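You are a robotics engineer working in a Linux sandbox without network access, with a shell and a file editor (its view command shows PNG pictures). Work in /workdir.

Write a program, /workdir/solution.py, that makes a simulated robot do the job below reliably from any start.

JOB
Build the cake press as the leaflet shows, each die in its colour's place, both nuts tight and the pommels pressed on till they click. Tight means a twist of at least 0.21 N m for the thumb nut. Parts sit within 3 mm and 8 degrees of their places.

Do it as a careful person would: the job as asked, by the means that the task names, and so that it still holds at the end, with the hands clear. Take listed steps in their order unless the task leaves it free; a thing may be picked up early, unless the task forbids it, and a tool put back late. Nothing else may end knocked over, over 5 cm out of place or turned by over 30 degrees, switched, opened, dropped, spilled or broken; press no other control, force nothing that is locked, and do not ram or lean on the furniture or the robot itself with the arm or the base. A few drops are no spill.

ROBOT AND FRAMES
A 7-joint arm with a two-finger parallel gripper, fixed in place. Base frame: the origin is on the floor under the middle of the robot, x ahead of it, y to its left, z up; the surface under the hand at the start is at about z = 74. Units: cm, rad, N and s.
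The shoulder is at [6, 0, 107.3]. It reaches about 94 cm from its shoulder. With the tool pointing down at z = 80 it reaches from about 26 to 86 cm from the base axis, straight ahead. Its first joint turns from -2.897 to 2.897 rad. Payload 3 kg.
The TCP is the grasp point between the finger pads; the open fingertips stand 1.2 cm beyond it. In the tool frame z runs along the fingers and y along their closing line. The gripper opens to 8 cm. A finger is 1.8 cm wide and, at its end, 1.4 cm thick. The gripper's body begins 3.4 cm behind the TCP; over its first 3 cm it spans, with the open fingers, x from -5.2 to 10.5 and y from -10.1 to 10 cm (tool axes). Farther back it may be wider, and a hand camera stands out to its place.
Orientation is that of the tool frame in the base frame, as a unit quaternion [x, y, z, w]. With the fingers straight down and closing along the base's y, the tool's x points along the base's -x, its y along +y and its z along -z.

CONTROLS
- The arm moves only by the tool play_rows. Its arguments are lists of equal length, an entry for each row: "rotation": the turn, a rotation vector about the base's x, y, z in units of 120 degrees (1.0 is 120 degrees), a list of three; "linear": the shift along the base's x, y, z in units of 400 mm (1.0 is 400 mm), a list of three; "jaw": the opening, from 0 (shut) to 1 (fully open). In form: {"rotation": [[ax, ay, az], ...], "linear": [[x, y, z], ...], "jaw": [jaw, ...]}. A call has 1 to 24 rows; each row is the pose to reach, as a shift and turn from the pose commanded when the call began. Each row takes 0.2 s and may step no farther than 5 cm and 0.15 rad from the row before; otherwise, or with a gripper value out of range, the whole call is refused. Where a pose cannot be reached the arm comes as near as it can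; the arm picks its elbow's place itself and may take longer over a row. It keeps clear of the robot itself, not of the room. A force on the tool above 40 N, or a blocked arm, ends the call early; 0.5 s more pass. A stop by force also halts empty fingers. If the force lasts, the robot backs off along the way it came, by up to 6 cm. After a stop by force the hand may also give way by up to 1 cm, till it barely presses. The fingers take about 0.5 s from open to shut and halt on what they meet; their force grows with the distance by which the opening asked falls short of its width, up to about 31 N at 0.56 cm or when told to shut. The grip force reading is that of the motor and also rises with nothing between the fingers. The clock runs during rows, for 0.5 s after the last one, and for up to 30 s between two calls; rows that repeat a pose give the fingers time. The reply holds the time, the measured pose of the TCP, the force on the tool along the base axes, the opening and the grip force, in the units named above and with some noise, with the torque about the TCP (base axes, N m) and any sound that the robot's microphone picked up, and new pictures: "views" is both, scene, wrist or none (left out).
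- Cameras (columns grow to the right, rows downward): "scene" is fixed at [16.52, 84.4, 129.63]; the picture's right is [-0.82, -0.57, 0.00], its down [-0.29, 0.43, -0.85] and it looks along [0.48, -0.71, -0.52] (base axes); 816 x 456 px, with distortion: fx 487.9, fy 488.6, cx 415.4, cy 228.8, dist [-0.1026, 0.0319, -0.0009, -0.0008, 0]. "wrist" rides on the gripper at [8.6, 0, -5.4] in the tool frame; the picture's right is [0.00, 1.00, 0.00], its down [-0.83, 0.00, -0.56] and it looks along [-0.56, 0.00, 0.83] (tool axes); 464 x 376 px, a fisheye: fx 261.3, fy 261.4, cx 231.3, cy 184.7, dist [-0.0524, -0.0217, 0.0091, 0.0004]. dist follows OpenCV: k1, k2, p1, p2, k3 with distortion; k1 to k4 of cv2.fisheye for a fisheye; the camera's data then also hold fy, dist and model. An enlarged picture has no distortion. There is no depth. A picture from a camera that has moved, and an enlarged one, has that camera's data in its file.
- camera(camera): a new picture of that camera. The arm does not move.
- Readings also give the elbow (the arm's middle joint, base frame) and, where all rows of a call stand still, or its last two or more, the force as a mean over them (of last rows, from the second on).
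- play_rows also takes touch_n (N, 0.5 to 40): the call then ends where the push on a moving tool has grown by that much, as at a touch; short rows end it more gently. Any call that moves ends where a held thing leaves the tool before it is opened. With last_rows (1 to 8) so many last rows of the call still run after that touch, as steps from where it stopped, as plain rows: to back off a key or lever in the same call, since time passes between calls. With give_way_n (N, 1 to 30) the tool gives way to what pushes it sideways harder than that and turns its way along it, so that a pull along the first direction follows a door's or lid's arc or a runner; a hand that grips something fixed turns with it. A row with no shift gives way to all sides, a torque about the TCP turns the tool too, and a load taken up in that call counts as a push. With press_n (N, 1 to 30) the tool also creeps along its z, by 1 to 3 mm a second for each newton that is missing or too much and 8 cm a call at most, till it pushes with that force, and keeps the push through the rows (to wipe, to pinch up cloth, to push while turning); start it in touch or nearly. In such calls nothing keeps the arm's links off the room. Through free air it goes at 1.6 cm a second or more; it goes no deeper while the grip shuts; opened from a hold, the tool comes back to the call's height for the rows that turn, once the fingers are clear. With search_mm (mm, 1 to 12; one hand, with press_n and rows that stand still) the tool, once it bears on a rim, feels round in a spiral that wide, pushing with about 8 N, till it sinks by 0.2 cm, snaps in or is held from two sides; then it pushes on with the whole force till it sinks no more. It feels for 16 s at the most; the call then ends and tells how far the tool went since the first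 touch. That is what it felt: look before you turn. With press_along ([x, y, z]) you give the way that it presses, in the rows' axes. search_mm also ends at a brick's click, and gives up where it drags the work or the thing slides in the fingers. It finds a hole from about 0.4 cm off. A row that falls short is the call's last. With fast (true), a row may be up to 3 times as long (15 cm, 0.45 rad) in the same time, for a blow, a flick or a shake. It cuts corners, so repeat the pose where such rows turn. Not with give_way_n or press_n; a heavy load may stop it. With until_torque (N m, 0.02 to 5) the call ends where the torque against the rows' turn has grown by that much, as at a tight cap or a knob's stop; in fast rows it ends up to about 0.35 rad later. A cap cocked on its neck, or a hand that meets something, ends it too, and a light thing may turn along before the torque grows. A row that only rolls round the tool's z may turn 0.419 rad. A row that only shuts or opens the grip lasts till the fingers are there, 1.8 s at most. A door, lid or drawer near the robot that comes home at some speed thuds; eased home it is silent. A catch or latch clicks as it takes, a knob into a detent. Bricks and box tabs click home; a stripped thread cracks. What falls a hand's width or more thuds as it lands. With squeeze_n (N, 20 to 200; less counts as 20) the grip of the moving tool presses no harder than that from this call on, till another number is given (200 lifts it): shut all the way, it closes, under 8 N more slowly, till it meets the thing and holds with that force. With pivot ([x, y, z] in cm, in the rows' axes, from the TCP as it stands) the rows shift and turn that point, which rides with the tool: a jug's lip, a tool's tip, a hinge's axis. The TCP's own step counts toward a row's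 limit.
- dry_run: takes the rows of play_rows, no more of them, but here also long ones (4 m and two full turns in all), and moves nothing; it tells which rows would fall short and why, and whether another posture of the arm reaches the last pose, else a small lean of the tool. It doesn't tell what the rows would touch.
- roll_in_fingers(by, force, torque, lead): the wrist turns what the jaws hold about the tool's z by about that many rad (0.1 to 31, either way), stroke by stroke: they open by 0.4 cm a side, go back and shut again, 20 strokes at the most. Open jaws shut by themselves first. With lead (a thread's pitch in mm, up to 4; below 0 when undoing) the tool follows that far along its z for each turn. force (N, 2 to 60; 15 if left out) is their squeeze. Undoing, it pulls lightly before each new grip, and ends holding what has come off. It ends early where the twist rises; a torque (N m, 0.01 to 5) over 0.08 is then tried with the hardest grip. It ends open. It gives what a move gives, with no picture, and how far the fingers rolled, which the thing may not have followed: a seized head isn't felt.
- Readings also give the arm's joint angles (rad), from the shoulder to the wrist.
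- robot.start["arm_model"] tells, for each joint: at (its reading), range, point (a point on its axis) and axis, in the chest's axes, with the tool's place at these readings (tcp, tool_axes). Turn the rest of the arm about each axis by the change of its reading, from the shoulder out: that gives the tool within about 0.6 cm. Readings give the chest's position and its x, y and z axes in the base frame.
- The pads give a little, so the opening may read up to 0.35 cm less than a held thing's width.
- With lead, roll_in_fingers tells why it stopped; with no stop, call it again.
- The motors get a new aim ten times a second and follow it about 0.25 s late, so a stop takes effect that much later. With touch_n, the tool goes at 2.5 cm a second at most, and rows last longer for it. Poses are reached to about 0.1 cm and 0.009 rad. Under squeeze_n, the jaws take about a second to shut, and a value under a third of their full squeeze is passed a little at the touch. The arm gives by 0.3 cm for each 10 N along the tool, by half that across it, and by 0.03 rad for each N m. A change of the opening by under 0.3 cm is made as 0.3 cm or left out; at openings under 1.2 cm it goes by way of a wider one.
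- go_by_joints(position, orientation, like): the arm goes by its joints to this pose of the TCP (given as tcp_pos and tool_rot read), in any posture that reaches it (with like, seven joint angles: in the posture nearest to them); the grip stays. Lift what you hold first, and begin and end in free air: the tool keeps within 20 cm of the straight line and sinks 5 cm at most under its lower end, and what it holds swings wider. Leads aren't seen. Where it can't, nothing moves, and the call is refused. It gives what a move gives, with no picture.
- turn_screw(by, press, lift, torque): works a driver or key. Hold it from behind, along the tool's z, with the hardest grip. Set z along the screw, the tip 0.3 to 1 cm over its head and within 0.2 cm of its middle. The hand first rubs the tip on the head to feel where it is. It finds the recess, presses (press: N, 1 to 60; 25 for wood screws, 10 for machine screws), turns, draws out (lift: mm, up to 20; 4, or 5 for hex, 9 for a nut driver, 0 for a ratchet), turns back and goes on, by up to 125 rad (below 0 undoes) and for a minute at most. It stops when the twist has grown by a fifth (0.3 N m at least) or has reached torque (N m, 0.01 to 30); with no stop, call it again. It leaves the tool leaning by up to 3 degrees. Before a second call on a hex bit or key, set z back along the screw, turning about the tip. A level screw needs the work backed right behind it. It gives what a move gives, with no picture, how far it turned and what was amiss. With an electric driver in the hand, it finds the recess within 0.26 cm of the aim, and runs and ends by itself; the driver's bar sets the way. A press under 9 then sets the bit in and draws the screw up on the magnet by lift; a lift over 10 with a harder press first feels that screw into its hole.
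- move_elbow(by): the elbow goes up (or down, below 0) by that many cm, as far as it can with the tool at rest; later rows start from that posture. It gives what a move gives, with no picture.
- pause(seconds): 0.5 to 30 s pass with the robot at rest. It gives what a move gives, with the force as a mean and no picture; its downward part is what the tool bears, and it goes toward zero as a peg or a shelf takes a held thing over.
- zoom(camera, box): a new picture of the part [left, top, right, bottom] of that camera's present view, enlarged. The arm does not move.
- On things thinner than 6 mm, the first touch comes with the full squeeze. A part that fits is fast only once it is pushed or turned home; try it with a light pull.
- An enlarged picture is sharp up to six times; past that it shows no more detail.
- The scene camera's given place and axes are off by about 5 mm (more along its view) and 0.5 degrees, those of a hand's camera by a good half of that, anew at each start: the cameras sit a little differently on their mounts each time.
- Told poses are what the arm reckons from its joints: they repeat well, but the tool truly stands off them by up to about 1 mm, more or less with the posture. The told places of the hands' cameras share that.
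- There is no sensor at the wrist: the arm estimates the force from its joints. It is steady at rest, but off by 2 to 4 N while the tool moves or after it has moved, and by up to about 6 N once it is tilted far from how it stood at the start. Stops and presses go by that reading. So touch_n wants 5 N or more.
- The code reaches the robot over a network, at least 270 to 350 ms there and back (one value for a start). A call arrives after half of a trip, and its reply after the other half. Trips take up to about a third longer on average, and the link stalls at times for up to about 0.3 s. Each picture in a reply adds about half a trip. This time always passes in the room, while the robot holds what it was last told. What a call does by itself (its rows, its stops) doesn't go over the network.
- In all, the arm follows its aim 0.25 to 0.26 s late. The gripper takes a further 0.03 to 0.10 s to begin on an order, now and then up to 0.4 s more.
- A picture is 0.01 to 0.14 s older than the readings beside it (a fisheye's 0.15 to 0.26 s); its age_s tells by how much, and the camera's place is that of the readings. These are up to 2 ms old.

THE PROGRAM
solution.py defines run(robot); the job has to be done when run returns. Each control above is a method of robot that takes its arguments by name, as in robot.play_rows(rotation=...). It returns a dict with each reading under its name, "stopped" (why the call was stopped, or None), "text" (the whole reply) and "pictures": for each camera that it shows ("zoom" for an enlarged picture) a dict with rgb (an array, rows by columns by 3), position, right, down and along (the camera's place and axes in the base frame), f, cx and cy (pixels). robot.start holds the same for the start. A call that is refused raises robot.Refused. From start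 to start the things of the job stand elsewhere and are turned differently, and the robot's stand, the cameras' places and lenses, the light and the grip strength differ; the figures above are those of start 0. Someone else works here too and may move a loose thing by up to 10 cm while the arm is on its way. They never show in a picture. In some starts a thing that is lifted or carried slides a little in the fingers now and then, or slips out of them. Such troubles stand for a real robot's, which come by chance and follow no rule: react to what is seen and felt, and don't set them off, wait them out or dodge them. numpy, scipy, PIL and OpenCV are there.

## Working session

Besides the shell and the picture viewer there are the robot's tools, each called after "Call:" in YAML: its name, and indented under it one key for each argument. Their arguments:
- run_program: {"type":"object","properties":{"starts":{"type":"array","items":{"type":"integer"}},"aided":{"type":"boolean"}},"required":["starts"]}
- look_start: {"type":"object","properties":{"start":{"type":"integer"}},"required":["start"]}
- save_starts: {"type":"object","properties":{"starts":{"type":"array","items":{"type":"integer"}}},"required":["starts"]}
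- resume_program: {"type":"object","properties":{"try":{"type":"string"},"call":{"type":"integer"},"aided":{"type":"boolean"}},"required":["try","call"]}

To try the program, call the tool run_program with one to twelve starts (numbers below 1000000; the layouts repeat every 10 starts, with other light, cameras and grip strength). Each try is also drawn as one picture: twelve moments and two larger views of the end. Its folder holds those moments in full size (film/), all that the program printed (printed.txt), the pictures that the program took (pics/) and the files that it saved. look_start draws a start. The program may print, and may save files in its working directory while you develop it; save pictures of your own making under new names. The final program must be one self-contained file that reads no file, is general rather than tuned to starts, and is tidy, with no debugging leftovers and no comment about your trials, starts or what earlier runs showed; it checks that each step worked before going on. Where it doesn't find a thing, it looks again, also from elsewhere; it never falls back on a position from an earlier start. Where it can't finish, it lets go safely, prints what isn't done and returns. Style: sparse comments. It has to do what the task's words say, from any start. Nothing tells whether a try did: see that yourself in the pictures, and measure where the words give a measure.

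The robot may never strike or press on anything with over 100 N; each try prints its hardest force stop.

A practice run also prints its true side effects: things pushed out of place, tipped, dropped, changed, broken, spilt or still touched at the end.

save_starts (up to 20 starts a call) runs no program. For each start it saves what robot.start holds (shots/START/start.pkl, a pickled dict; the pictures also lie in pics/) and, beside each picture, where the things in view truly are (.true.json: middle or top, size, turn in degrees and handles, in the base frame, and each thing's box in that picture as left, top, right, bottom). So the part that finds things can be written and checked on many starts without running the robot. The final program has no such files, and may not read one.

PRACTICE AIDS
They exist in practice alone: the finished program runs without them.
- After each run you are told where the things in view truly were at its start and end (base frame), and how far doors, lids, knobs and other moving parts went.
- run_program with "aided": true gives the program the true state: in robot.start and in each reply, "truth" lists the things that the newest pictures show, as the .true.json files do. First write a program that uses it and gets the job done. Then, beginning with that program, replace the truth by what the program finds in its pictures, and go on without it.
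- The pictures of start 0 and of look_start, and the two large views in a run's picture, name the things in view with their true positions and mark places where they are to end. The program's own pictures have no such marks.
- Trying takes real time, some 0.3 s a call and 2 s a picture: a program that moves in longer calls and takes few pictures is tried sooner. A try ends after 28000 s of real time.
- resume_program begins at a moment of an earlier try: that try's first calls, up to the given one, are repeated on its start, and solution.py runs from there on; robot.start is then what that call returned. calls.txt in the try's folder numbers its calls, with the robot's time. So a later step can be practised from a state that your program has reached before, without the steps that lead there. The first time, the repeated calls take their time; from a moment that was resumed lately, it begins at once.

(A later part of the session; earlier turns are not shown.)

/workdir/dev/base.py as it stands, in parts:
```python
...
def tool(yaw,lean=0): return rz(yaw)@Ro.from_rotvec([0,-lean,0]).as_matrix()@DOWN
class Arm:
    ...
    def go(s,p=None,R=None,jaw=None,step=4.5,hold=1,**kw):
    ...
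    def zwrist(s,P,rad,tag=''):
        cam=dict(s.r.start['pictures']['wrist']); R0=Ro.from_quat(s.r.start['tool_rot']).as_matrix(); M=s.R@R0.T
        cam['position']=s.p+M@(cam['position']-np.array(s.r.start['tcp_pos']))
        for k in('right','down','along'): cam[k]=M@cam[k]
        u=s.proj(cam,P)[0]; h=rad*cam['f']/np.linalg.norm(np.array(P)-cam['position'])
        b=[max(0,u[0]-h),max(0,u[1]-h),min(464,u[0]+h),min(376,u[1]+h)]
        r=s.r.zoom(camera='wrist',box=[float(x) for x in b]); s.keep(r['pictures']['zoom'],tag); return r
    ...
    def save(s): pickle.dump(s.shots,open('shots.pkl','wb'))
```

Call:
run_program:
  starts: [4]

```text
start 4: the program ran to its end; ended at 24 s after 22 calls; force stops 0; side effects: none; picture: runs/003_start4/film.png
truly, at the start (base frame, cm): press base middle [67.8, 2.5, 79.1], turned -88.0 degrees; bed plate middle [81.1, 8.1, 75.6], turned -89.0 degrees; guide bar middle [48.0, 21.0, 74.5], turned -142.0 degrees; yellow pattern die middle [73.7, 30.7, 74.8], turned -90.0 degrees; forming tube middle [64.5, 40.5, 75.7], turned 56.0 degrees; plunger middle [71.4, -27.3, 78.6], turned -112.0 degrees; guide bush middle [71.0, -17.7, 74.9], turned 159.0 degrees; red pattern die middle [68.6, 47.5, 74.8], turned -89.0 degrees; forming tube middle [52.3, 39.2, 75.7], turned -7.0 degrees; plunger middle [61.5, -28.1, 78.6], turned -146.0 degrees; guide bush middle [59.7, -9.1, 74.9], turned -173.0 degrees; green pattern die middle [88.1, 32.4, 74.8], turned 72.0 degrees; forming tube middle [65.3, 24.0, 75.7], turned -80.0 degrees; plunger middle [60.1, -19.9, 78.6], turned 15.0 degrees; guide bush middle [77.4, -14.3, 74.9], turned -166.0 degrees; black pommel middle [84.4, -16.4, 75.4], turned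 105.0 degrees
truly, at the end (base frame, cm): press base middle [67.8, 2.5, 79.1], turned -88.0 degrees; bed plate middle [81.1, 8.1, 75.6], turned -89.0 degrees; guide bar middle [48.0, 21.0, 74.5], turned -142.0 degrees; yellow pattern die middle [73.7, 30.7, 74.8], turned -90.0 degrees; forming tube middle [64.5, 40.5, 75.7], turned 56.0 degrees; plunger middle [71.4, -27.3, 78.6], turned -112.0 degrees; guide bush middle [71.0, -17.7, 74.9], turned 159.0 degrees; red pattern die middle [68.6, 47.5, 74.8], turned -89.0 degrees; forming tube middle [52.3, 39.2, 75.7], turned -7.0 degrees; plunger middle [61.5, -28.1, 78.6], turned -146.0 degrees; guide bush middle [59.7, -9.1, 74.9], turned -173.0 degrees; green pattern die middle [88.1, 32.4, 74.8], turned 72.0 degrees; forming tube middle [65.3, 24.0, 75.7], turned -80.0 degrees; plunger middle [60.1, -19.9, 78.6], turned 15.0 degrees; guide bush middle [77.4, -14.3, 74.9], turned -166.0 degrees; black pommel middle [84.4, -16.4, 75.4], turned 105.0 degrees
 0.13, 0.08]
opening: 0.0
grasp_force: 28.8
joint angles: [0.997, -0.145, -0.298, 2.426, -0.059, 0.859, -1.257]
elbow: [9.8, 1.4, 139.71]
joints allow a turn about the tool's z of: [3.316, -2.443]
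chest position: [-0.02, 0.01, 107.31]
chest axes: [[1.0, 0.0, 0.0], [0.0, 1.0, 0.0], [0.0, 0.0, 1.0]]
clock: 20.6
tcp_pos: [42.02, 30.01, 100.0]
tool_rot: [0.841, -0.542, 0.0, 0.003]
wrist_force: [2.0, -1.3, 3.1]
mean force: [1.88, -1.32, 3.07]
ft_torque: [0.27, 0.14, 0.09]
opening: 4.0
grasp_force: 0.1
joint angles: [0.997, -0.145, -0.298, 2.426, -0.059, 0.859, -1.257]
elbow: [9.8, 1.4, 139.71]
joints allow a turn about the tool's z of: [3.316, -2.443]
chest position: [-0.02, 0.01, 107.31]
chest axes: [[1.0, 0.0, 0.0], [0.0, 1.0, 0.0], [0.0, 0.0, 1.0]]
80 {'stopped': None, 'text': 'every row is in reach', 'every row is in reach': '', 'pictures': {}}
84 {'stopped': None, 'text': 'every row is in reach', 'every row is in reach': '', 'pictures': {}}
86 {'stopped': None, 'text': 'every row is in reach', 'every row is in reach': '', 'pictures': {}}
88 {'stopped': None, 'text': 'would fall short: row 1 (row 1: the arm is stretched; short by 2.6 cm and 0.087 rad; no clear posture reaches the last pose from here; it does with the tool turned by [0.0, -0.524, 0.0] rad about the base axes)', 'would fall short': 'row 1 (row 1: the arm is stretched; short by 2.6 cm and 0.087 rad; no clear posture reaches the last pose from here; it does with the tool turned by [0.0, -0.524, 0.0] rad about the base axes)', 'pictures': {}}
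90 {'stopped': None, 'text': 'would fall short: row 1 (row 1: the arm is stretched; short by 4.9 cm and 0.157 rad; no clear posture reaches the last pose from here)', 'would fall short': 'row 1 (row 1: the arm is stretched; short by 4.9 cm and 0.157 rad; no clear posture reaches the last pose from here)', 'pictures': {}}
92 {'stopped': None, 'text': 'would fall short: row 1 (row 1: the arm is stretched; short by 7.3 cm and 0.227 rad; no clear posture reaches the last pose from here)', 'would fall short': 'row 1 (row 1: the arm is stretched; short by 7.3 cm and 0.227 rad; no clear posture reaches the last pose from here)', 'pictures': {}}
95 {'stopped': None, 'text': 'would fall short: row 1 (row 1: the arm is stretched; short by 10.7 cm and 0.314 rad; no clear posture reaches the last pose from here)', 'would fall short': 'row 1 (row 1: the arm is stretched; short by 10.7 cm and 0.314 rad; no clear posture reaches the last pose from here)', 'pictures': {}}
```

```bash
cd /workdir && head -40 runs/003_start4/printed.txt; python3 - <<'E'
import pickle, numpy as np
from scipy.spatial.transform import Rotation as Ro
for s in range(20):
    d=pickle.load(open(f'shots/{s}/start.pkl','rb')); w=d['pictures']['wrist']; sc=d['pictures']['scene']
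    print(s,d['tcp_pos'],d['tool_rot'],d['chest position'],d['joint angles'],d['arm_model']['point'][0], sc['position'], sc['f'], w['f'],w['cx'],w['cy'])
    R=Ro.from_quat(d['tool_rot']).as_matrix()
    print('    ',np.round(R.T@(w['position']-d['tcp_pos']),2),np.round(R.T@w['along'],3), np.round(R.T@w['right'],3), d['chest axes'][0], w['dist'])
import cv2
S=pickle.load(open('runs/003_start4/shots.pkl','rb'))
ims=[s['rgb'][...,::-1] for s in S]
print([i.shape for i in ims],[s['f'] for s in S])
ims=[cv2.copyMakeBorder(i,0,464-i.shape[0],0,816-i.shape[1],0) for i in ims]
cv2.imwrite('/tmp/m0.png',np.vstack([np.hstack(ims[0:2]),np.hstack(ims[2:4]),np.hstack(ims[4:6]),np.hstack([ims[6],np.hstack([ims[7][:,:408],ims[8][:,:408]])])]))
E
```

```text
[ 16.74  86.06 117.51] -1.1474529825154394
clock: 1.9
tcp_pos: [42.0, 29.93, 100.0]
tool_rot: [0.001, 1.0, 0.0, 0.0]
wrist_force: [-0.4, 2.1, 1.4]
ft_torque: [-0.19, -0.05, 0.09]
opening: 8.0
grasp_force: 0.0
joint angles: [0.878, -0.145, -0.183, 2.431, -0.035, 0.853, 0.723]
elbow: [9.4, 1.7, 139.71]
joints allow a turn about the tool's z of: [1.396, -4.363]
chest position: [-0.02, 0.01, 107.31]
chest axes: [[1.0, -0.0001, 0.0], [0.0001, 1.0, 0.0], [0.0, 0.0, 1.0]]
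dict_keys(['stopped', 'text', 'clock', 'tcp_pos', 'tool_rot', 'wrist_force', 'ft_torque', 'opening', 'grasp_force', 'joint angles', 'elbow', "joints allow a turn about the tool's z of", 'chest position', 'chest axes', 'pictures'])
clock: 4.8
tcp_pos: [41.98, 30.02, 99.99]
tool_rot: [0.541, 0.841, -0.001, 0.002]
wrist_force: [2.7, 0.0, 0.9]
ft_torque: [0.19, 0.33, -0.03]
opening: 8.0
grasp_force: 0.1
joint angles: [0.77, -0.141, -0.073, 2.429, -0.017, 0.855, 1.852]
elbow: [9.1, 2.1, 139.71]
joints allow a turn about the tool's z of: [0.175, -5.585]
chest position: [-0.02, 0.01, 107.31]
chest axes: [[1.0, 0.0, 0.0], [0.0, 1.0, 0.0], [0.0, 0.0, 1.0]]
clock: 9.3
tcp_pos: [41.98, 30.01, 99.99]
tool_rot: [-0.209, 0.978, 0.0, 0.0]
wrist_force: [1.5, -0.1, 1.5]
ft_torque: [0.19, 0.08, 0.14]
opening: 8.0
grasp_force: 0.0
joint angles: [0.923, -0.145, -0.227, 2.429, -0.044, 0.853, 0.307]
elbow: [9.49, 1.59, 139.7]
joints allow a turn about the tool's z of: [1.745, -4.014]
chest position: [-0.02, 0.01, 107.31]
chest axes: [[1.0, 0.0, 0.0], [0.0, 1.0, 0.0], [0.0, 0.0, 1.0]]
clock: 13.9
tcp_pos: [42.02, 30.01, 100.0]
0 [40.17, -14.48, 98.99] [-0.001, 1.0, 0.0, -0.001] [0.0, -0.02, 107.29] [-0.127, -0.443, -0.284, 2.735, -0.164, 0.843, -0.278] [6.0, 0.0, 0.0] [ 16.52  84.4  129.63] 487.9 261.3 231.3 184.7
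     [ 8.63 -0.1  -5.3 ] [-0.562 -0.     0.827] [-0.002  1.    -0.001] [1.0, 0.0, 0.0] [-0.0524 -0.0217  0.0091  0.0004]
1 [38.79, 29.14, 107.82] [0.0, 1.0, 0.0, 0.0] [0.01, -0.0, 107.29] [0.721, -0.333, 0.007, 2.409, 0.003, 1.068, 0.724] [6.0, 0.0, 0.0] [ -13.55 -146.53  160.51] 561.9 261.3 231.3 184.7
     [ 8.62 -0.13 -5.31] [-0.563 -0.     0.826] [-0.001  1.    -0.   ] [1.0, -0.0004, 0.0] [-0.0524 -0.0217  0.0091  0.0004]
2 [24.03, 37.53, 99.44] [0.0, 1.0, 0.001, 0.001] [-0.01, 0.0, 107.29] [1.124, -0.29, 0.0, 2.601, 0.0, 0.829, 1.124] [6.0, 0.0, 0.0] [ 16.97 131.39 112.75] 561.9 261.3 231.3 184.7
     [ 8.65  0.15 -5.27] [-0.563 -0.001  0.827] [-0.001  1.     0.001] [1.0, -0.0004, 0.0] [-0.0524 -0.0217  0.0091  0.0004]
3 [28.92, 46.39, 100.79] [0.0, 1.0, 0.0, 0.0] [0.0, 0.01, 107.3] [1.112, -0.016, 0.002, 2.26, 0.0, 0.895, 1.114] [6.0, 0.0, 0.0] [ -0.52 -73.23 116.44] 561.9 261.3 231.3 184.7
     [ 8.55 -0.08 -5.29] [-0.562 -0.002  0.827] [-0.002  1.     0.001] [1.0, -0.0004, 0.0] [-0.0524 -0.0217  0.0091  0.0004]
4 [24.36, 34.09, 102.62] [0.001, 1.0, 0.0, 0.0] [-0.02, 0.01, 107.31] [1.058, -0.438, 0.019, 2.642, 0.009, 0.935, 1.07] [6.0, 0.0, 0.0] [ 16.74  86.06 117.51] 561.9 261.3 231.3 184.7
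     [ 8.67  0.05 -5.26] [-0.562  0.002  0.827] [ 0.     1.    -0.002] [1.0, -0.0004, 0.0] [-0.0524 -0.0217  0.0091  0.0004]
5 [26.24, 33.03, 99.55] [0.001, 1.0, 0.0, 0.0] [-0.0, 0.01, 107.31] [1.005, -0.384, 0.017, 2.684, 0.009, 0.841, 1.016] [6.0, 0.0, 0.0] [  -5.67 -110.83  137.57] 561.9 261.3 231.3 184.7
     [ 8.54  0.06 -5.33] [-0.563  0.002  0.826] [ 0.001  1.    -0.001] [1.0, -0.0004, 0.0] [-0.0524 -0.0217  0.0091  0.0004]
6 [17.02, -43.52, 104.53] [0.0, 1.0, 0.0, 0.0] [0.0, 0.0, 107.29] [-1.281, -0.265, -0.04, 2.431, -0.012, 0.974, -1.312] [6.0, 0.0, 0.0] [ 40.32  56.62 114.35] 561.9 261.3 231.3 184.7
     [ 8.7  -0.13 -5.3 ] [-0.562 -0.001  0.827] [-0.001  1.     0.   ] [1.0, 0.0, 0.0] [-0.0524 -0.0217  0.0091  0.0004]
7 [28.5, 36.62, 101.39] [0.002, 1.0, 0.0, -0.001] [0.0, -0.0, 107.31] [1.011, -0.279, 0.01, 2.534, 0.005, 0.888, 1.019] [6.0, 0.0, 0.0] [ 11.98 -68.36 128.78] 557.5 261.3 231.3 184.7
     [ 8.72  0.05 -5.34] [-0.563  0.001  0.827] [ 0.001  1.    -0.   ] [1.0, -0.0004, 0.0] [-0.0524 -0.0217  0.0091  0.0004]
8 [47.96, 7.47, 108.86] [0.0, 1.0, 0.0, 0.0] [-0.02, 0.01, 107.32] [0.159, -0.382, 0.016, 2.426, 0.007, 1.098, 0.171] [6.0, 0.0, 0.0] [ 13.36  97.43 109.85] 561.9 261.3 231.3 184.7
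     [ 8.74  0.1  -5.3 ] [-0.563  0.002  0.827] [ 0.002  1.    -0.002] [1.0, 0.0, 0.0] [-0.0524 -0.0217  0.0091  0.0004]
9 [41.03, -12.28, 108.13] [0.0, 1.0, 0.0, 0.0] [0.01, -0.0, 107.29] [-0.314, -0.559, -0.021, 2.588, -0.012, 1.112, -0.326] [6.0, 0.0, 0.0] [ 19.6  -84.2  116.38] 517.6 261.3 231.3 184.7
     [ 8.56 -0.11 -5.3 ] [-0.562 -0.     0.827] [-0.001  1.    -0.   ] [1.0, 0.0, 0.0] [-0.0524 -0.0217  0.0091  0.0004]
10 [44.83, 26.83, 104.5] [0.0, 1.0, 0.0, 0.0] [-0.0, 0.01, 107.31] [0.602, -0.195, 0.002, 2.361, 0.0, 0.976, 0.604] [6.0, 0.0, 0.0] [  1.4  -77.88 107.13] 561.9 261.3 231.3 184.7
     [ 8.5   0.08 -5.28] [-0.563  0.     0.827] [ 0.     1.    -0.001] [1.0, 0.0, 0.0] [-0.0524 -0.0217  0.0091  0.0004]
11 [34.95, -33.15, 99.59] [-0.002, 1.0, 0.0, 0.0] [0.01, 0.01, 107.3] [-0.815, -0.218, -0.037, 2.524, -0.01, 0.836, -0.846] [6.0, 0.0, 0.0] [ 33.66  84.53 110.58] 561.7 261.3 231.3 184.7
     [ 8.47  0.   -5.32] [-0.562 -0.     0.827] [-0.001  1.    -0.   ] [1.0, -0.0004, 0.0] [-0.0524 -0.0217  0.0091  0.0004]
12 [41.76, -24.77, 103.74] [0.0, 1.0, 0.0, 0.0] [0.0, -0.02, 107.31] [0.208, -0.419, -0.78, 2.473, -0.346, 1.002, -0.335] [6.0, 0.0, 0.0] [ -5.83 -62.55 120.79] 561.9 261.3 231.3 184.7
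     [ 8.67 -0.12 -5.31] [-0.562 -0.001  0.827] [-0.002  1.    -0.001] [1.0, 0.0, 0.0] [-0.0524 -0.0217  0.0091  0.0004]
13 [25.75, 34.52, 103.65] [0.001, 1.0, 0.001, 0.0] [-0.01, 0.0, 107.31] [1.031, -0.417, 0.019, 2.597, 0.01, 0.962, 1.045] [6.0, 0.0, 0.0] [ 27.71 -80.51 123.97] 528.3 261.3 231.3 184.7
     [ 8.76 -0.06 -5.3 ] [-0.564 -0.     0.826] [0.001 1.    0.001] [1.0, -0.0004, 0.0] [-0.0524 -0.0217  0.0091  0.0004]
14 [28.67, 31.94, 98.78] [0.001, 1.0, 0.0, 0.0] [0.01, 0.01, 107.3] [0.939, -0.354, 0.016, 2.681, 0.007, 0.815, 0.949] [6.0, 0.0, 0.0] [ 19.95 -71.65 129.77] 472.8 261.3 231.3 184.7
     [ 8.53 -0.01 -5.31] [-0.563  0.     0.827] [-0.     1.    -0.001] [1.0, -0.0004, 0.0] [-0.0524 -0.0217  0.0091  0.0004]
15 [34.8, -23.31, 108.72] [0.001, 1.0, 0.001, 0.0] [0.02, -0.0, 107.31] [-0.552, -0.569, -0.115, 2.578, -0.068, 1.133, -0.62] [6.0, 0.0, 0.0] [ 10.02 -80.26 129.5 ] 557.3 261.3 231.3 184.7
     [ 8.72 -0.03 -5.3 ] [-0.562 -0.001  0.827] [0.    1.    0.002] [1.0, -0.0004, 0.0] [-0.0524 -0.0217  0.0091  0.0004]
16 [42.98, -21.78, 106.99] [0.0, 1.0, 0.0, 0.0] [0.01, -0.0, 107.3] [-0.012, -0.401, -0.487, 2.445, -0.209, 1.065, -0.363] [6.0, 0.0, 0.0] [ 44.61  50.94 130.72] 561.9 261.3 231.3 184.7
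     [ 8.75  0.06 -5.26] [-0.561 -0.002  0.828] [0.    1.    0.002] [1.0, 0.0, 0.0] [-0.0524 -0.0217  0.0091  0.0004]
17 [45.63, 29.19, 99.75] [-0.001, 1.0, 0.0, 0.0] [0.01, -0.01, 107.3] [0.618, -0.072, 0.016, 2.356, 0.002, 0.857, 0.632] [6.0, 0.0, 0.0] [ 24.27  98.99 108.78] 548.0 261.3 231.3 184.7
     [ 8.69 -0.09 -5.36] [-0.562 -0.002  0.827] [-0.001  1.     0.001] [1.0, 0.0, 0.0] [-0.0524 -0.0217  0.0091  0.0004]
18 [43.14, 30.61, 101.51] [0.0, 1.0, 0.001, 0.001] [0.01, -0.0, 107.32] [0.689, -0.127, 0.0, 2.372, 0.0, 0.897, 0.689] [6.0, 0.0, 0.0] [ 24.59  97.34 125.25] 521.9 261.3 231.3 184.7
     [ 8.74  0.07 -5.32] [-0.561 -0.     0.828] [0. 1. 0.] [1.0, -0.0004, 0.0] [-0.0524 -0.0217  0.0091  0.0004]
19 [52.68, -5.24, 104.71] [-0.001, 1.0, -0.001, 0.001] [0.0, -0.0, 107.29] [-0.03, -0.206, -0.079, 2.367, -0.021, 0.979, -0.096] [6.0, 0.0, 0.0] [  0.82  77.54 114.55] 488.1 261.3 231.3 184.7
     [ 8.51  0.08 -5.31] [-0.562  0.     0.827] [0. 1. 0.] [1.0, -0.0004, 0.0] [-0.0524 -0.0217  0.0091  0.0004]
[(453, 816, 3), (453, 816, 3), (453, 816, 3), (453, 816, 3), (453, 816, 3), (453, 816, 3), (453, 816, 3), (464, 464, 3), (464, 464, 3)] [1041.2, 2831.4, 1041.2, 2831.4, 1041.2, 2831.4, 2831.4, 409.1, 409.1]
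```

View /tmp/m0.png

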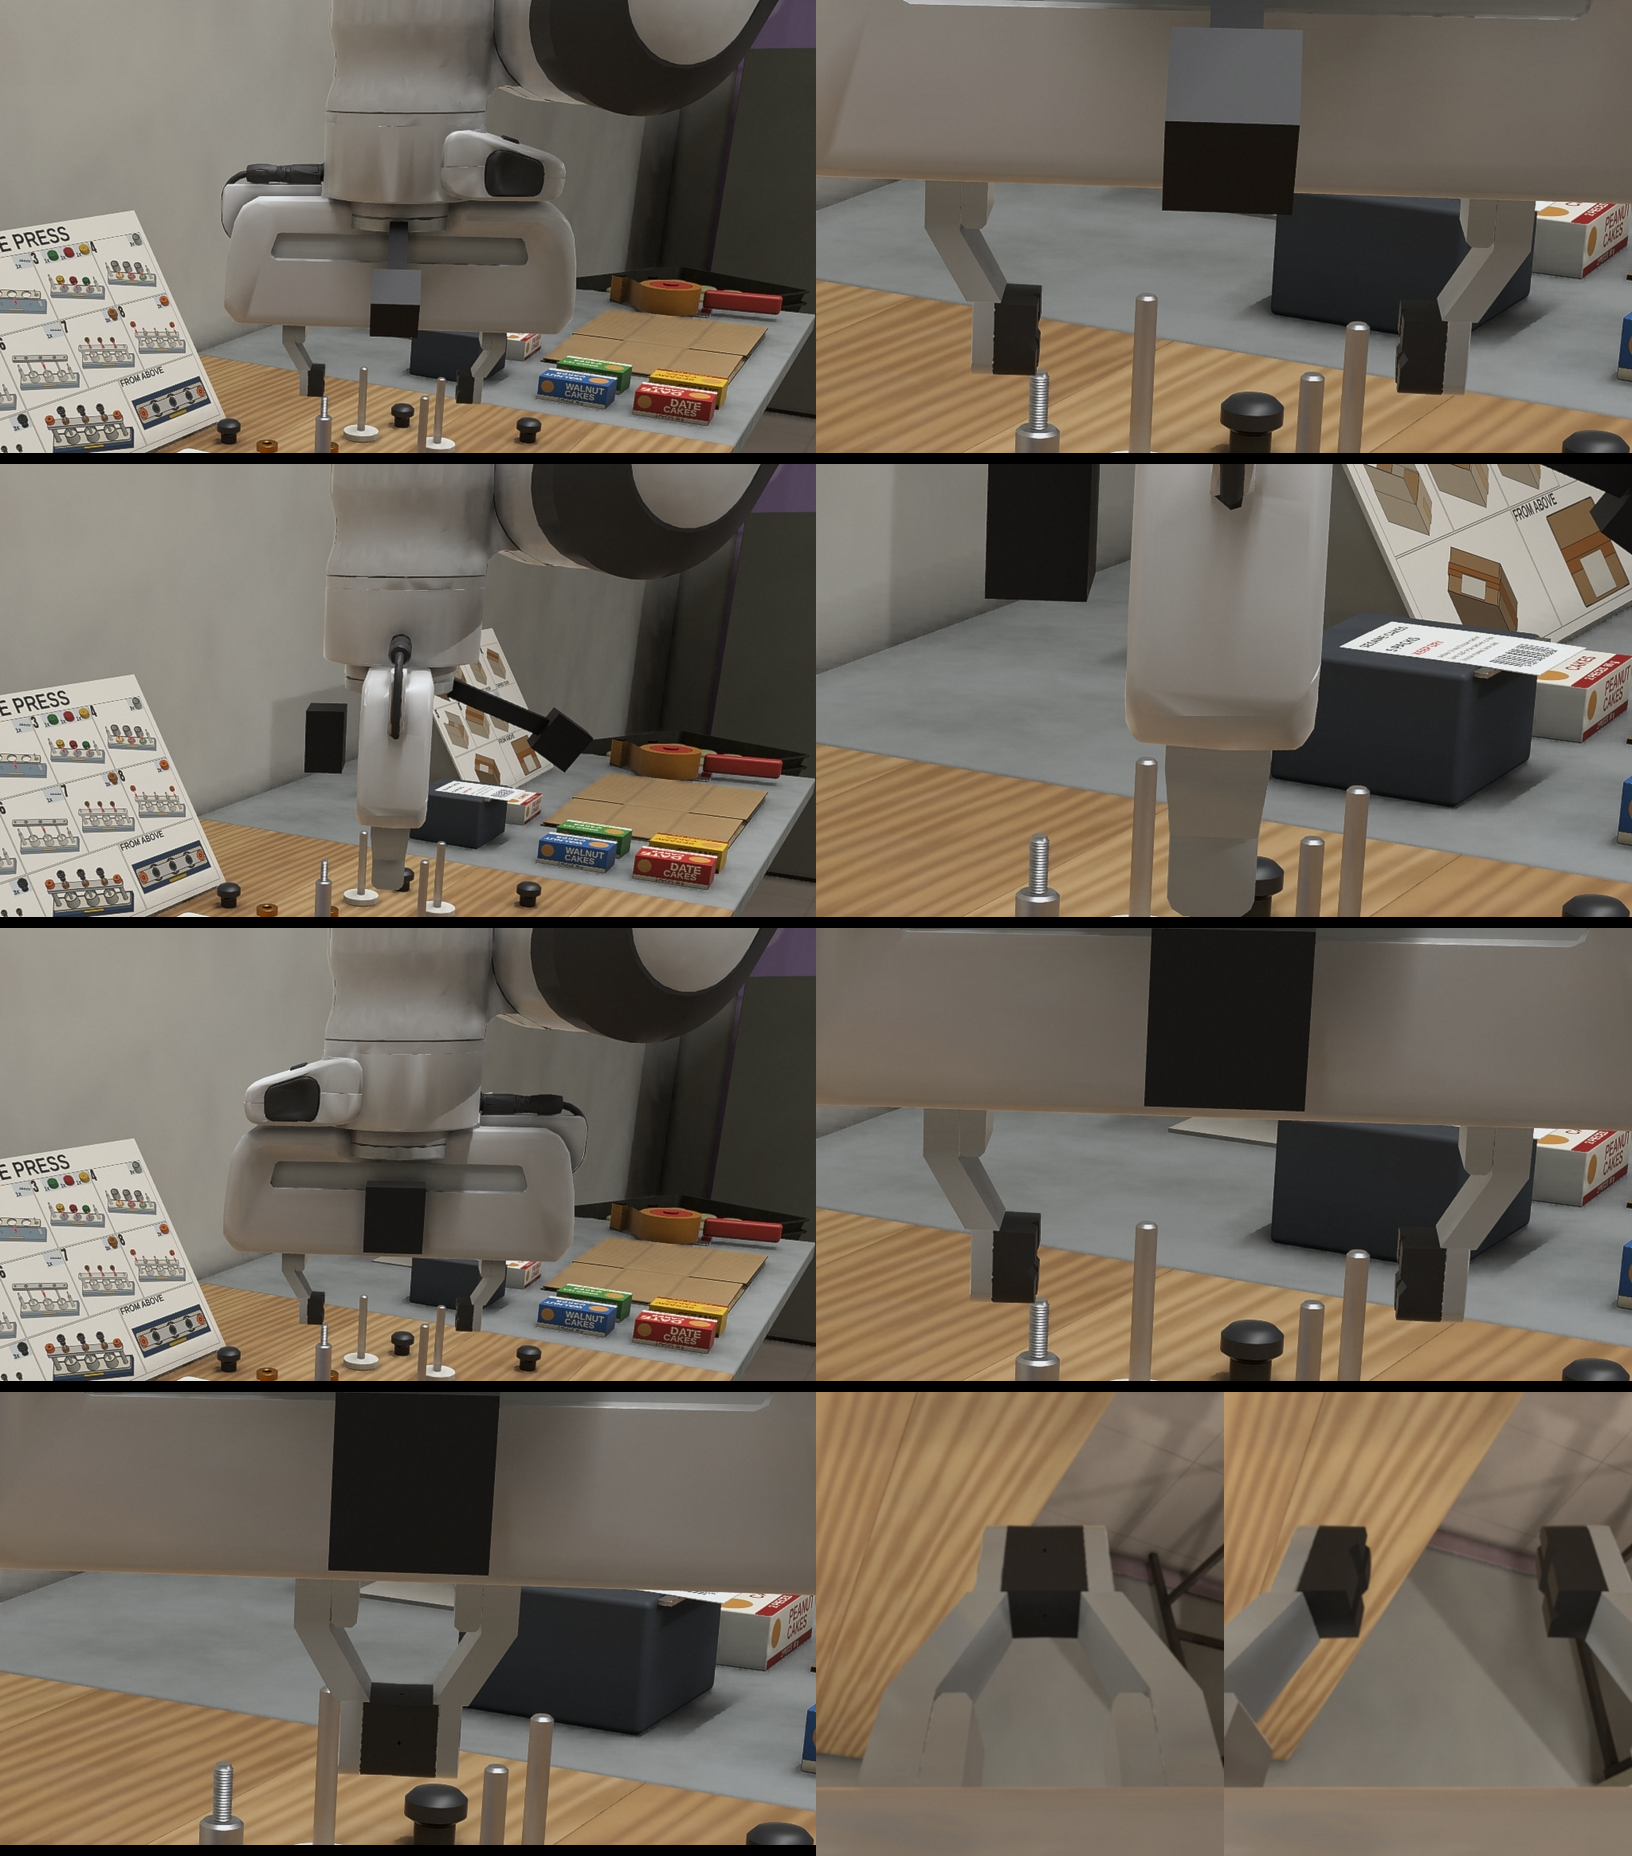

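```bash
cd /workdir && python3 - <<'E'
import pickle, numpy as np
from scipy.spatial.transform import Rotation as Ro
S=pickle.load(open('runs/003_start4/shots.pkl','rb'))
for s in S[-2:]:
    R=Ro.from_quat(s['q']).as_matrix()
    print(np.round(R.T@(s['position']-s['p']),3),R.T@s['along'],R.T@s['right'],s['f'],s['cx'],s['cy'])
def back(s,u,v,axis):
    R=Ro.from_quat(s['q']).as_matrix()
    d=s['along']+s['right']*(u-s['cx'])/s['f']+s['down']*(v-s['cy'])/s['f']
    o=R.T@(s['position']-s['p']); d=R.T@d
    k,val=axis; t=(val-o[k])/d[k]; return np.round(o+t*d,2)
s=S[3]
for n,(u,v,y) in dict(tipL=(1168,916,4.7),tipR=(1248,916,4.7),bodyL=(1127,735,10),bodyR=(1315,735,10),bodybot=(1220,748,9),boxL=(985,598,1.6),boxR=(1088,600,1.6)).items():
    print(n,back(s,u-816,v-464,(1,y)),back(s,u-816,v-464,(1,-y)))
s=S[2]
for n,(u,v,y) in dict(boxtop=(306,710,1.6),boxbot=(305,772,1.6),cambot=(565,771,1.3),camR=(592,742,1.3),camL=(528,742,1.3),camtop=(555,712,1.3),stalk=(450,697,0.5),wristL=(326,655,0),wristR=(485,655,0),tip=(388,888,4.7)).items():
    print(n,back(s,u,v-464,(1,y)),back(s,u,v-464,(1,-y)))
s=S[1]
for n,(u,v,x) in dict(camL=(1163,210,8.6),camR=(1293,213,8.6),fL=(972,373,.9),pad=(1036,374,.9),fLup=(925,228,1),fLupin=(985,228,1),fR=(1464,393,.9),body=(925,180,2),padtop=(1036,305,.9)).items():
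    print(n,back(s,u-816,v,(0,x)))
s=S[0]
for n,(u,v,x) in dict(L=(224,310,0),R=(575,320,0),bL=(235,322,1),cable=(222,200,0),knobR=(565,180,3),knobb=(520,200,6)).items():
    print(n,back(s,u,v,(0,x)))
s=S[5]
for n,(u,v,x) in dict(boxL=(1145,1105,-5.2),boxR=(1305,1110,-5.2)).items():
    print(n,back(s,u-816,v-928,(0,x)))
E
```

```text
[ 8.489  0.015 -5.332] [-0.56381035 -0.00317086  0.82586729] [-0.00164571  1.00002981  0.00273554] 409.1 234.8 10.1
[ 8.489  0.015 -5.332] [-0.56376059 -0.00303848  0.82586811] [-0.0016044   0.99993874  0.00273522] 409.1 234.8 10.1
tipL [-0.8   4.7   1.64] [-0.95 -4.7   4.82]
tipR [0.85 4.7  1.55] [ 0.97 -4.7   4.71]
bodyL [-1.65 10.   -3.64] [ -2.34 -10.     1.75]
bodyR [ 1.78 10.   -3.81] [  2.42 -10.     1.52]
bodybot [ 0.07  9.   -3.2 ] [ 0.05 -9.    1.71]
boxL [-5.1   1.6  -4.27] [-5.38 -1.6  -3.56]
boxR [-2.9   1.6  -4.31] [-3.06 -1.6  -3.6 ]
boxtop [-5.11  1.6  -7.86] [-5.39 -1.6  -7.34]
boxbot [-5.06  1.6  -4.27] [-5.34 -1.6  -3.56]
cambot [ 9.51  1.3  -4.82] [ 9.92 -1.3  -4.27]
camR [10.76  1.3  -6.49] [11.22 -1.3  -6.02]
camL [ 7.34  1.3  -6.38] [ 7.66 -1.3  -5.9 ]
camtop [ 8.61  1.3  -8.09] [ 8.98 -1.3  -7.68]
stalk [ 2.92  0.5  -8.64] [ 2.97 -0.5  -8.5 ]
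wristL [ -4.2    0.   -10.77] [ -4.2    0.   -10.77]
wristR [  4.68   0.   -10.94] [  4.68   0.   -10.94]
tip [0.11 4.7  1.53] [ 0.11 -4.7   4.69]
camL [ 8.6   1.13 -4.53]
camR [ 8.6  -1.29 -4.58]
fL [0.9  5.29 1.31]
pad [0.9  3.86 1.26]
fLup [ 1.   6.4 -2. ]
fLupin [ 1.    5.09 -2.06]
fR [ 0.9  -5.43  1.2 ]
body [ 2.    6.33 -3.32]
padtop [ 0.9   3.92 -0.34]
L [ 0.   10.1  -3.62]
R [  0.   -10.36  -3.8 ]
bL [ 1.    9.27 -3.15]
cable [  0.    10.24 -10.15]
knobR [  3.    -8.47 -11.92]
knobb [  6.    -5.95 -11.21]
boxL [-5.2  -1.52 -4.33]
boxR [-5.2   1.64 -4.33]
```

```bash
cd /workdir && cat dev/base.py > solution.py; cat >> solution.py <<'E'
CAM=np.array([8.62,0,-5.3])
def view(a,P,yaw,lean,dist,off=21):
    R=tool(yaw,lean)
    d=np.array([-np.sin(np.radians(off)),0,np.cos(np.radians(off))])
    p=np.array(P)-R@(CAM+d*dist)
    r=a.go(p,R); r=a.go(p,R,hold=2)
    if np.linalg.norm(a.p-p)>0.5: print('short',P,yaw,lean,r['text'])
def run(robot):
    a=Arm(robot)
    a.go([45,0,105],tool(0))
    B=np.array([59.4,6.5,75.6]); e=np.array([np.cos(np.radians(-95)),np.sin(np.radians(-95)),0])
    for yaw,lean,dist in [(0,0,24),(0,-20,24),(0,15,28),(0,0,38),(-45,0,24),(-90,0,24),(-90,-20,24),(-135,0,24),(-180,0,24),(-180,20,24),(-180,0,38),(-90,0,38),(0,0,20),(45,0,24),(90,0,24),(90,20,24),(90,0,38),(45,-15,30)]:
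        view(a,B,np.radians(yaw),np.radians(lean),dist)
        a.zwrist(B,9,f'base')
        R=a.R; s=a.shots[-1]; print(yaw,lean,dist,np.round(R.T@(s['position']-a.p),3),np.round(R.T@s['along'],4),a.last['joint angles'],a.last['wrist_force'])
    a.go([45,0,105],tool(0))
    T=dict(post=(B+13*e+[0,0,7],3),post2=(B-13*e+[0,0,7],3),peg=(B,2),plate=([73.3,0,76],4),plateend=([72.6,13,76],3),bar=([48,5.5,75],3),barend=([49.6,18.4,75],3),die=([33.5,16.7,75],3),tube=([52.6,36.4,76],3.5),plunger=([48.2,-33.8,78.6],5),bush=([50.7,-16.1,75],2),pommel=([76.6,-25.6,75.4],2.5))
    for k,(P,rad) in T.items():
        yaw=np.arctan2(P[1],P[0]-6)
        view(a,P,yaw,0,20); a.zwrist(P,rad,k)
    a.save()
E
```

```text
(no output)
```

Call:
run_program:
  starts: [0]

```text
start 0: the program ran to its end; ended at 128 s after 92 calls; force stops 0; side effects: none; picture: runs/004_start0/film.png
truly, at the start (base frame, cm): press base middle [59.4, 6.5, 79.1], turned -95.0 degrees; bed plate middle [73.3, 0.0, 75.6], turned -87.0 degrees; guide bar middle [48.0, 5.5, 74.5], turned 83.0 degrees; yellow pattern die middle [39.5, 42.6, 74.8], turned 155.0 degrees; forming tube middle [52.6, 36.4, 75.7], turned -101.0 degrees; plunger middle [65.3, -23.6, 78.6], turned 165.0 degrees; guide bush middle [55.3, -27.7, 74.9], turned -119.0 degrees; red pattern die middle [79.7, 43.9, 74.8], turned 19.0 degrees; forming tube middle [63.1, 30.4, 75.7], turned 12.0 degrees; plunger middle [59.8, -15.5, 78.6], turned 20.0 degrees; guide bush middle [80.3, -11.4, 74.9], turned -107.0 degrees; green pattern die middle [33.5, 16.7, 74.8], turned -57.0 degrees; forming tube middle [62.4, 39.7, 75.7], turned 26.0 degrees; plunger middle [48.2, -33.8, 78.6], turned 166.0 degrees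; guide bush middle [50.7, -16.1, 74.9], turned -150.0 degrees; black pommel middle [76.6, -25.6, 75.4], turned -15.0 degrees
truly, at the end (base frame, cm): press base middle [59.4, 6.5, 79.1], turned -95.0 degrees; bed plate middle [73.3, 0.0, 75.6], turned -87.0 degrees; guide bar middle [48.0, 5.5, 74.5], turned 83.0 degrees; yellow pattern die middle [39.5, 42.6, 74.8], turned 155.0 degrees; forming tube middle [52.6, 36.4, 75.7], turned -101.0 degrees; plunger middle [65.3, -23.6, 78.6], turned 165.0 degrees; guide bush middle [55.3, -27.7, 74.9], turned -119.0 degrees; red pattern die middle [79.7, 43.9, 74.8], turned 19.0 degrees; forming tube middle [63.1, 30.4, 75.7], turned 12.0 degrees; plunger middle [59.8, -15.5, 78.6], turned 20.0 degrees; guide bush middle [80.3, -11.4, 74.9], turned -107.0 degrees; green pattern die middle [33.5, 16.7, 74.8], turned -57.0 degrees; forming tube middle [62.4, 39.7, 75.7], turned 26.0 degrees; plunger middle [48.2, -33.8, 78.6], turned 166.0 degrees; guide bush middle [50.7, -16.1, 74.9], turned -150.0 degrees; black pommel middle [76.6, -25.6, 75.4], turned -15.0 degrees
  -0.0013  0.8271] [1.414, 1.717, -1.77, 2.133, 1.588, 1.815, 2.072] [-0.5, -0.7, 0.7]
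short [59.4  6.5 75.6] -3.141592653589793 0.3490658503988659 clock: 39.3
tcp_pos: [59.5, 6.18, 92.74]
tool_rot: [0.983, 0.182, -0.007, -0.002]
wrist_force: [-0.1, -0.3, 0.0]
ft_torque: [-0.02, 0.11, 0.0]
opening: 8.0
grasp_force: 0.2
joint angles: [1.401, 1.71, -1.768, 2.119, 1.578, 1.824, 2.07]
elbow: [19.29, 29.7, 104.5]
out of reach, approached as far as the arm can: row 1 (row 1: joint 2, 7 at its end (1 is at the shoulder); short by 1.4 cm and 0.122 rad)
joints allow a turn about the tool's z of: [0.0, -5.585]
chest position: [0.0, -0.02, 107.29]
chest axes: [[1.0, 0.0, 0.0], [0.0, 1.0, 0.0], [0.0, 0.0, 1.0]]
-180 20 24 [ 8.554  0.049 -5.262] [-5.639e-01 -8.000e-04  8.259e-01] [1.401, 1.71, -1.768, 2.119, 1.578, 1.824, 2.07] [-0.1, -0.3, 0.0]
short [59.4  6.5 75.6] -3.141592653589793 0.0 clock: 41.9
tcp_pos: [59.62, 6.02, 93.26]
tool_rot: [0.984, 0.178, -0.008, -0.002]
wrist_force: [0.2, -0.7, 0.2]
ft_torque: [0.1, 0.03, -0.12]
opening: 8.0
grasp_force: 0.0
joint angles: [1.389, 1.716, -1.784, 2.114, 1.578, 1.84, 2.075]
elbow: [19.62, 29.59, 104.52]
out of reach, approached as far as the arm can: row 1 (row 1: joint 2, 7 at its end (1 is at the shoulder); short by 3.1 cm and 0.087 rad)
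joints allow a turn about the tool's z of: [0.0, -5.585]
chest position: [0.0, -0.02, 107.29]
chest axes: [[1.0, 0.0, 0.0], [0.0, 1.0, 0.0], [0.0, 0.0, 1.0]]
-180 0 38 [ 8.565  0.09  -5.31 ] [-5.621e-01 -7.000e-04  8.271e-01] [1.389, 1.716, -1.784, 2.114, 1.578, 1.84, 2.075] [0.2, -0.7, 0.2]
-90 0 38 [ 8.533 -0.015 -5.304] [-0.5621 -0.002   0.8271] [1.508, 1.288, -1.857, 1.991, 1.197, 1.707, 1.019] [0.6, 0.1, 0.7]
0 0 20 [ 8.609 -0.12  -5.297] [-0.5606 -0.0017  0.8279] [1.41, 1.271, -1.494, 2.103, 1.346, 1.354, -0.656] [0.6, 0.0, 1.1]
45 0 24 [ 8.697 -0.085 -5.323] [-0.562  -0.      0.8272] [1.468, 1.173, -1.553, 2.15, 1.243, 1.344, -1.422] [0.9, 0.3, 0.2]
90 0 24 [ 8.713e+00 -2.000e-03 -5.313e+00] [-5.625e-01 -7.000e-04  8.268e-01] [1.47, 1.08, -1.518, 2.155, 1.173, 1.264, -2.18] [0.5, -0.3, 0.7]
90 20 24 [ 8.762  0.025 -5.343] [-5.629e-01 -7.000e-04  8.265e-01] [1.201, 0.908, -1.442, 2.155, 1.288, 1.389, -2.436] [0.2, 0.6, -0.4]
90 0 38 [ 8.72 -0.02 -5.32] [-5.631e-01  8.000e-04  8.265e-01] [1.442, 1.002, -1.773, 2.054, 0.976, 1.473, -2.215] [0.1, -0.3, 0.4]
45 -15 30 [ 8.689 -0.091 -5.271] [-0.5625  0.      0.8267] [1.361, 1.26, -1.625, 1.829, 1.009, 1.623, -1.264] [1.0, 0.1, 2.0]
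```

```bash
cd /workdir; cat > dev/mont.py <<'E'
import cv2, numpy as np, pickle, sys
def montage(ims,out,cols=4,size=None,labels=None):
    ims=[np.ascontiguousarray(i[...,::-1]) if i.ndim==3 else cv2.cvtColor(i,cv2.COLOR_GRAY2BGR) for i in ims]
    if size: ims=[cv2.resize(i,None,fx=size/i.shape[1],fy=size/i.shape[1],interpolation=cv2.INTER_AREA) for i in ims]
    H=max(i.shape[0] for i in ims); W=max(i.shape[1] for i in ims)
    ims=[cv2.copyMakeBorder(i,0,H-i.shape[0],0,W-i.shape[1],0) for i in ims]
    if labels:
        for i,l in zip(ims,labels):
            cv2.putText(i,str(l),(4,14),0,0.5,(0,0,0),3); cv2.putText(i,str(l),(4,14),0,0.5,(0,255,255),1)
    while len(ims)%cols: ims.append(np.zeros_like(ims[0]))
    cv2.imwrite(out,np.vstack([np.hstack(ims[i:i+cols]) for i in range(0,len(ims),cols)]))
E
cat runs/004_start0/printed.txt; cd dev; python3 -c "
from mont import *
S=pickle.load(open('../runs/004_start0/shots.pkl','rb'))
montage([s['rgb'] for s in S[:18]],'/tmp/m0.png',6,280)
montage([s['rgb'] for s in S[18:]],'/tmp/m1.png',4,labels=[s['tag']+' %d'%s['f'] for s in S[18:]])
"
```

```text
0 0 24 [ 8.607 -0.127 -5.332] [-5.610e-01  2.000e-04  8.278e-01] [0.099, 0.171, 0.021, 2.255, 0.002, 0.709, 0.126] [0.5, 0.9, 0.9]
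0 -20 24 [ 8.58  -0.138 -5.313] [-5.614e-01  7.000e-04  8.276e-01] [0.079, 0.517, 0.023, 1.7, 0.028, 1.272, 0.084] [0.1, 0.5, 2.4]
0 15 28 [ 8.634 -0.117 -5.345] [-0.5613 -0.0015  0.8276] [0.105, -0.122, 0.033, 2.644, -0.096, 0.363, 0.225] [-0.3, 0.9, 0.1]
0 0 38 [ 8.591 -0.086 -5.316] [-5.624e-01 -6.000e-04  8.269e-01] [0.122, -0.159, 0.01, 2.288, 0.007, 1.014, 0.129] [0.1, 0.4, 0.9]
-45 0 24 [ 8.553 -0.106 -5.301] [-5.617e-01  2.000e-04  8.274e-01] [0.11, 0.175, 0.01, 2.251, 0.005, 0.716, 0.897] [0.8, 0.3, 1.8]
-90 0 24 [ 8.495 -0.02  -5.324] [-5.616e-01 -6.000e-04  8.275e-01] [0.182, 0.178, -0.063, 2.25, 0.014, 0.721, 1.681] [1.7, 0.4, 1.5]
-90 -20 24 [ 8.489 -0.051 -5.326] [-5.618e-01 -5.000e-04  8.272e-01] [-0.031, 0.204, -0.035, 2.239, 0.517, 0.787, 1.122] [0.5, 1.4, 1.5]
-135 0 24 [ 8.536  0.077 -5.319] [-0.5619 -0.003   0.8272] [1.306, 0.485, -1.211, 2.215, 0.625, 0.85, 2.046] [-0.9, 1.1, 0.0]
-180 0 24 [ 8.551  0.049 -5.287] [-0.562  -0.0013  0.8271] [1.414, 1.717, -1.77, 2.133, 1.588, 1.815, 2.072] [-0.5, -0.7, 0.7]
short [59.4  6.5 75.6] -3.141592653589793 0.3490658503988659 clock: 39.3
tcp_pos: [59.5, 6.18, 92.74]
tool_rot: [0.983, 0.182, -0.007, -0.002]
wrist_force: [-0.1, -0.3, 0.0]
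ft_torque: [-0.02, 0.11, 0.0]
opening: 8.0
grasp_force: 0.2
joint angles: [1.401, 1.71, -1.768, 2.119, 1.578, 1.824, 2.07]
elbow: [19.29, 29.7, 104.5]
out of reach, approached as far as the arm can: row 1 (row 1: joint 2, 7 at its end (1 is at the shoulder); short by 1.4 cm and 0.122 rad)
joints allow a turn about the tool's z of: [0.0, -5.585]
chest position: [0.0, -0.02, 107.29]
chest axes: [[1.0, 0.0, 0.0], [0.0, 1.0, 0.0], [0.0, 0.0, 1.0]]
-180 20 24 [ 8.554  0.049 -5.262] [-5.639e-01 -8.000e-04  8.259e-01] [1.401, 1.71, -1.768, 2.119, 1.578, 1.824, 2.07] [-0.1, -0.3, 0.0]
short [59.4  6.5 75.6] -3.141592653589793 0.0 clock: 41.9
tcp_pos: [59.62, 6.02, 93.26]
tool_rot: [0.984, 0.178, -0.008, -0.002]
wrist_force: [0.2, -0.7, 0.2]
ft_torque: [0.1, 0.03, -0.12]
opening: 8.0
grasp_force: 0.0
joint angles: [1.389, 1.716, -1.784, 2.114, 1.578, 1.84, 2.075]
elbow: [19.62, 29.59, 104.52]
out of reach, approached as far as the arm can: row 1 (row 1: joint 2, 7 at its end (1 is at the shoulder); short by 3.1 cm and 0.087 rad)
joints allow a turn about the tool's z of: [0.0, -5.585]
chest position: [0.0, -0.02, 107.29]
chest axes: [[1.0, 0.0, 0.0], [0.0, 1.0, 0.0], [0.0, 0.0, 1.0]]
-180 0 38 [ 8.565  0.09  -5.31 ] [-5.621e-01 -7.000e-04  8.271e-01] [1.389, 1.716, -1.784, 2.114, 1.578, 1.84, 2.075] [0.2, -0.7, 0.2]
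-90 0 38 [ 8.533 -0.015 -5.304] [-0.5621 -0.002   0.8271] [1.508, 1.288, -1.857, 1.991, 1.197, 1.707, 1.019] [0.6, 0.1, 0.7]
0 0 20 [ 8.609 -0.12  -5.297] [-0.5606 -0.0017  0.8279] [1.41, 1.271, -1.494, 2.103, 1.346, 1.354, -0.656] [0.6, 0.0, 1.1]
45 0 24 [ 8.697 -0.085 -5.323] [-0.562  -0.      0.8272] [1.468, 1.173, -1.553, 2.15, 1.243, 1.344, -1.422] [0.9, 0.3, 0.2]
90 0 24 [ 8.713e+00 -2.000e-03 -5.313e+00] [-5.625e-01 -7.000e-04  8.268e-01] [1.47, 1.08, -1.518, 2.155, 1.173, 1.264, -2.18] [0.5, -0.3, 0.7]
90 20 24 [ 8.762  0.025 -5.343] [-5.629e-01 -7.000e-04  8.265e-01] [1.201, 0.908, -1.442, 2.155, 1.288, 1.389, -2.436] [0.2, 0.6, -0.4]
90 0 38 [ 8.72 -0.02 -5.32] [-5.631e-01  8.000e-04  8.265e-01] [1.442, 1.002, -1.773, 2.054, 0.976, 1.473, -2.215] [0.1, -0.3, 0.4]
45 -15 30 [ 8.689 -0.091 -5.271] [-0.5625  0.      0.8267] [1.361, 1.26, -1.625, 1.829, 1.009, 1.623, -1.264] [1.0, 0.1, 2.0]
```

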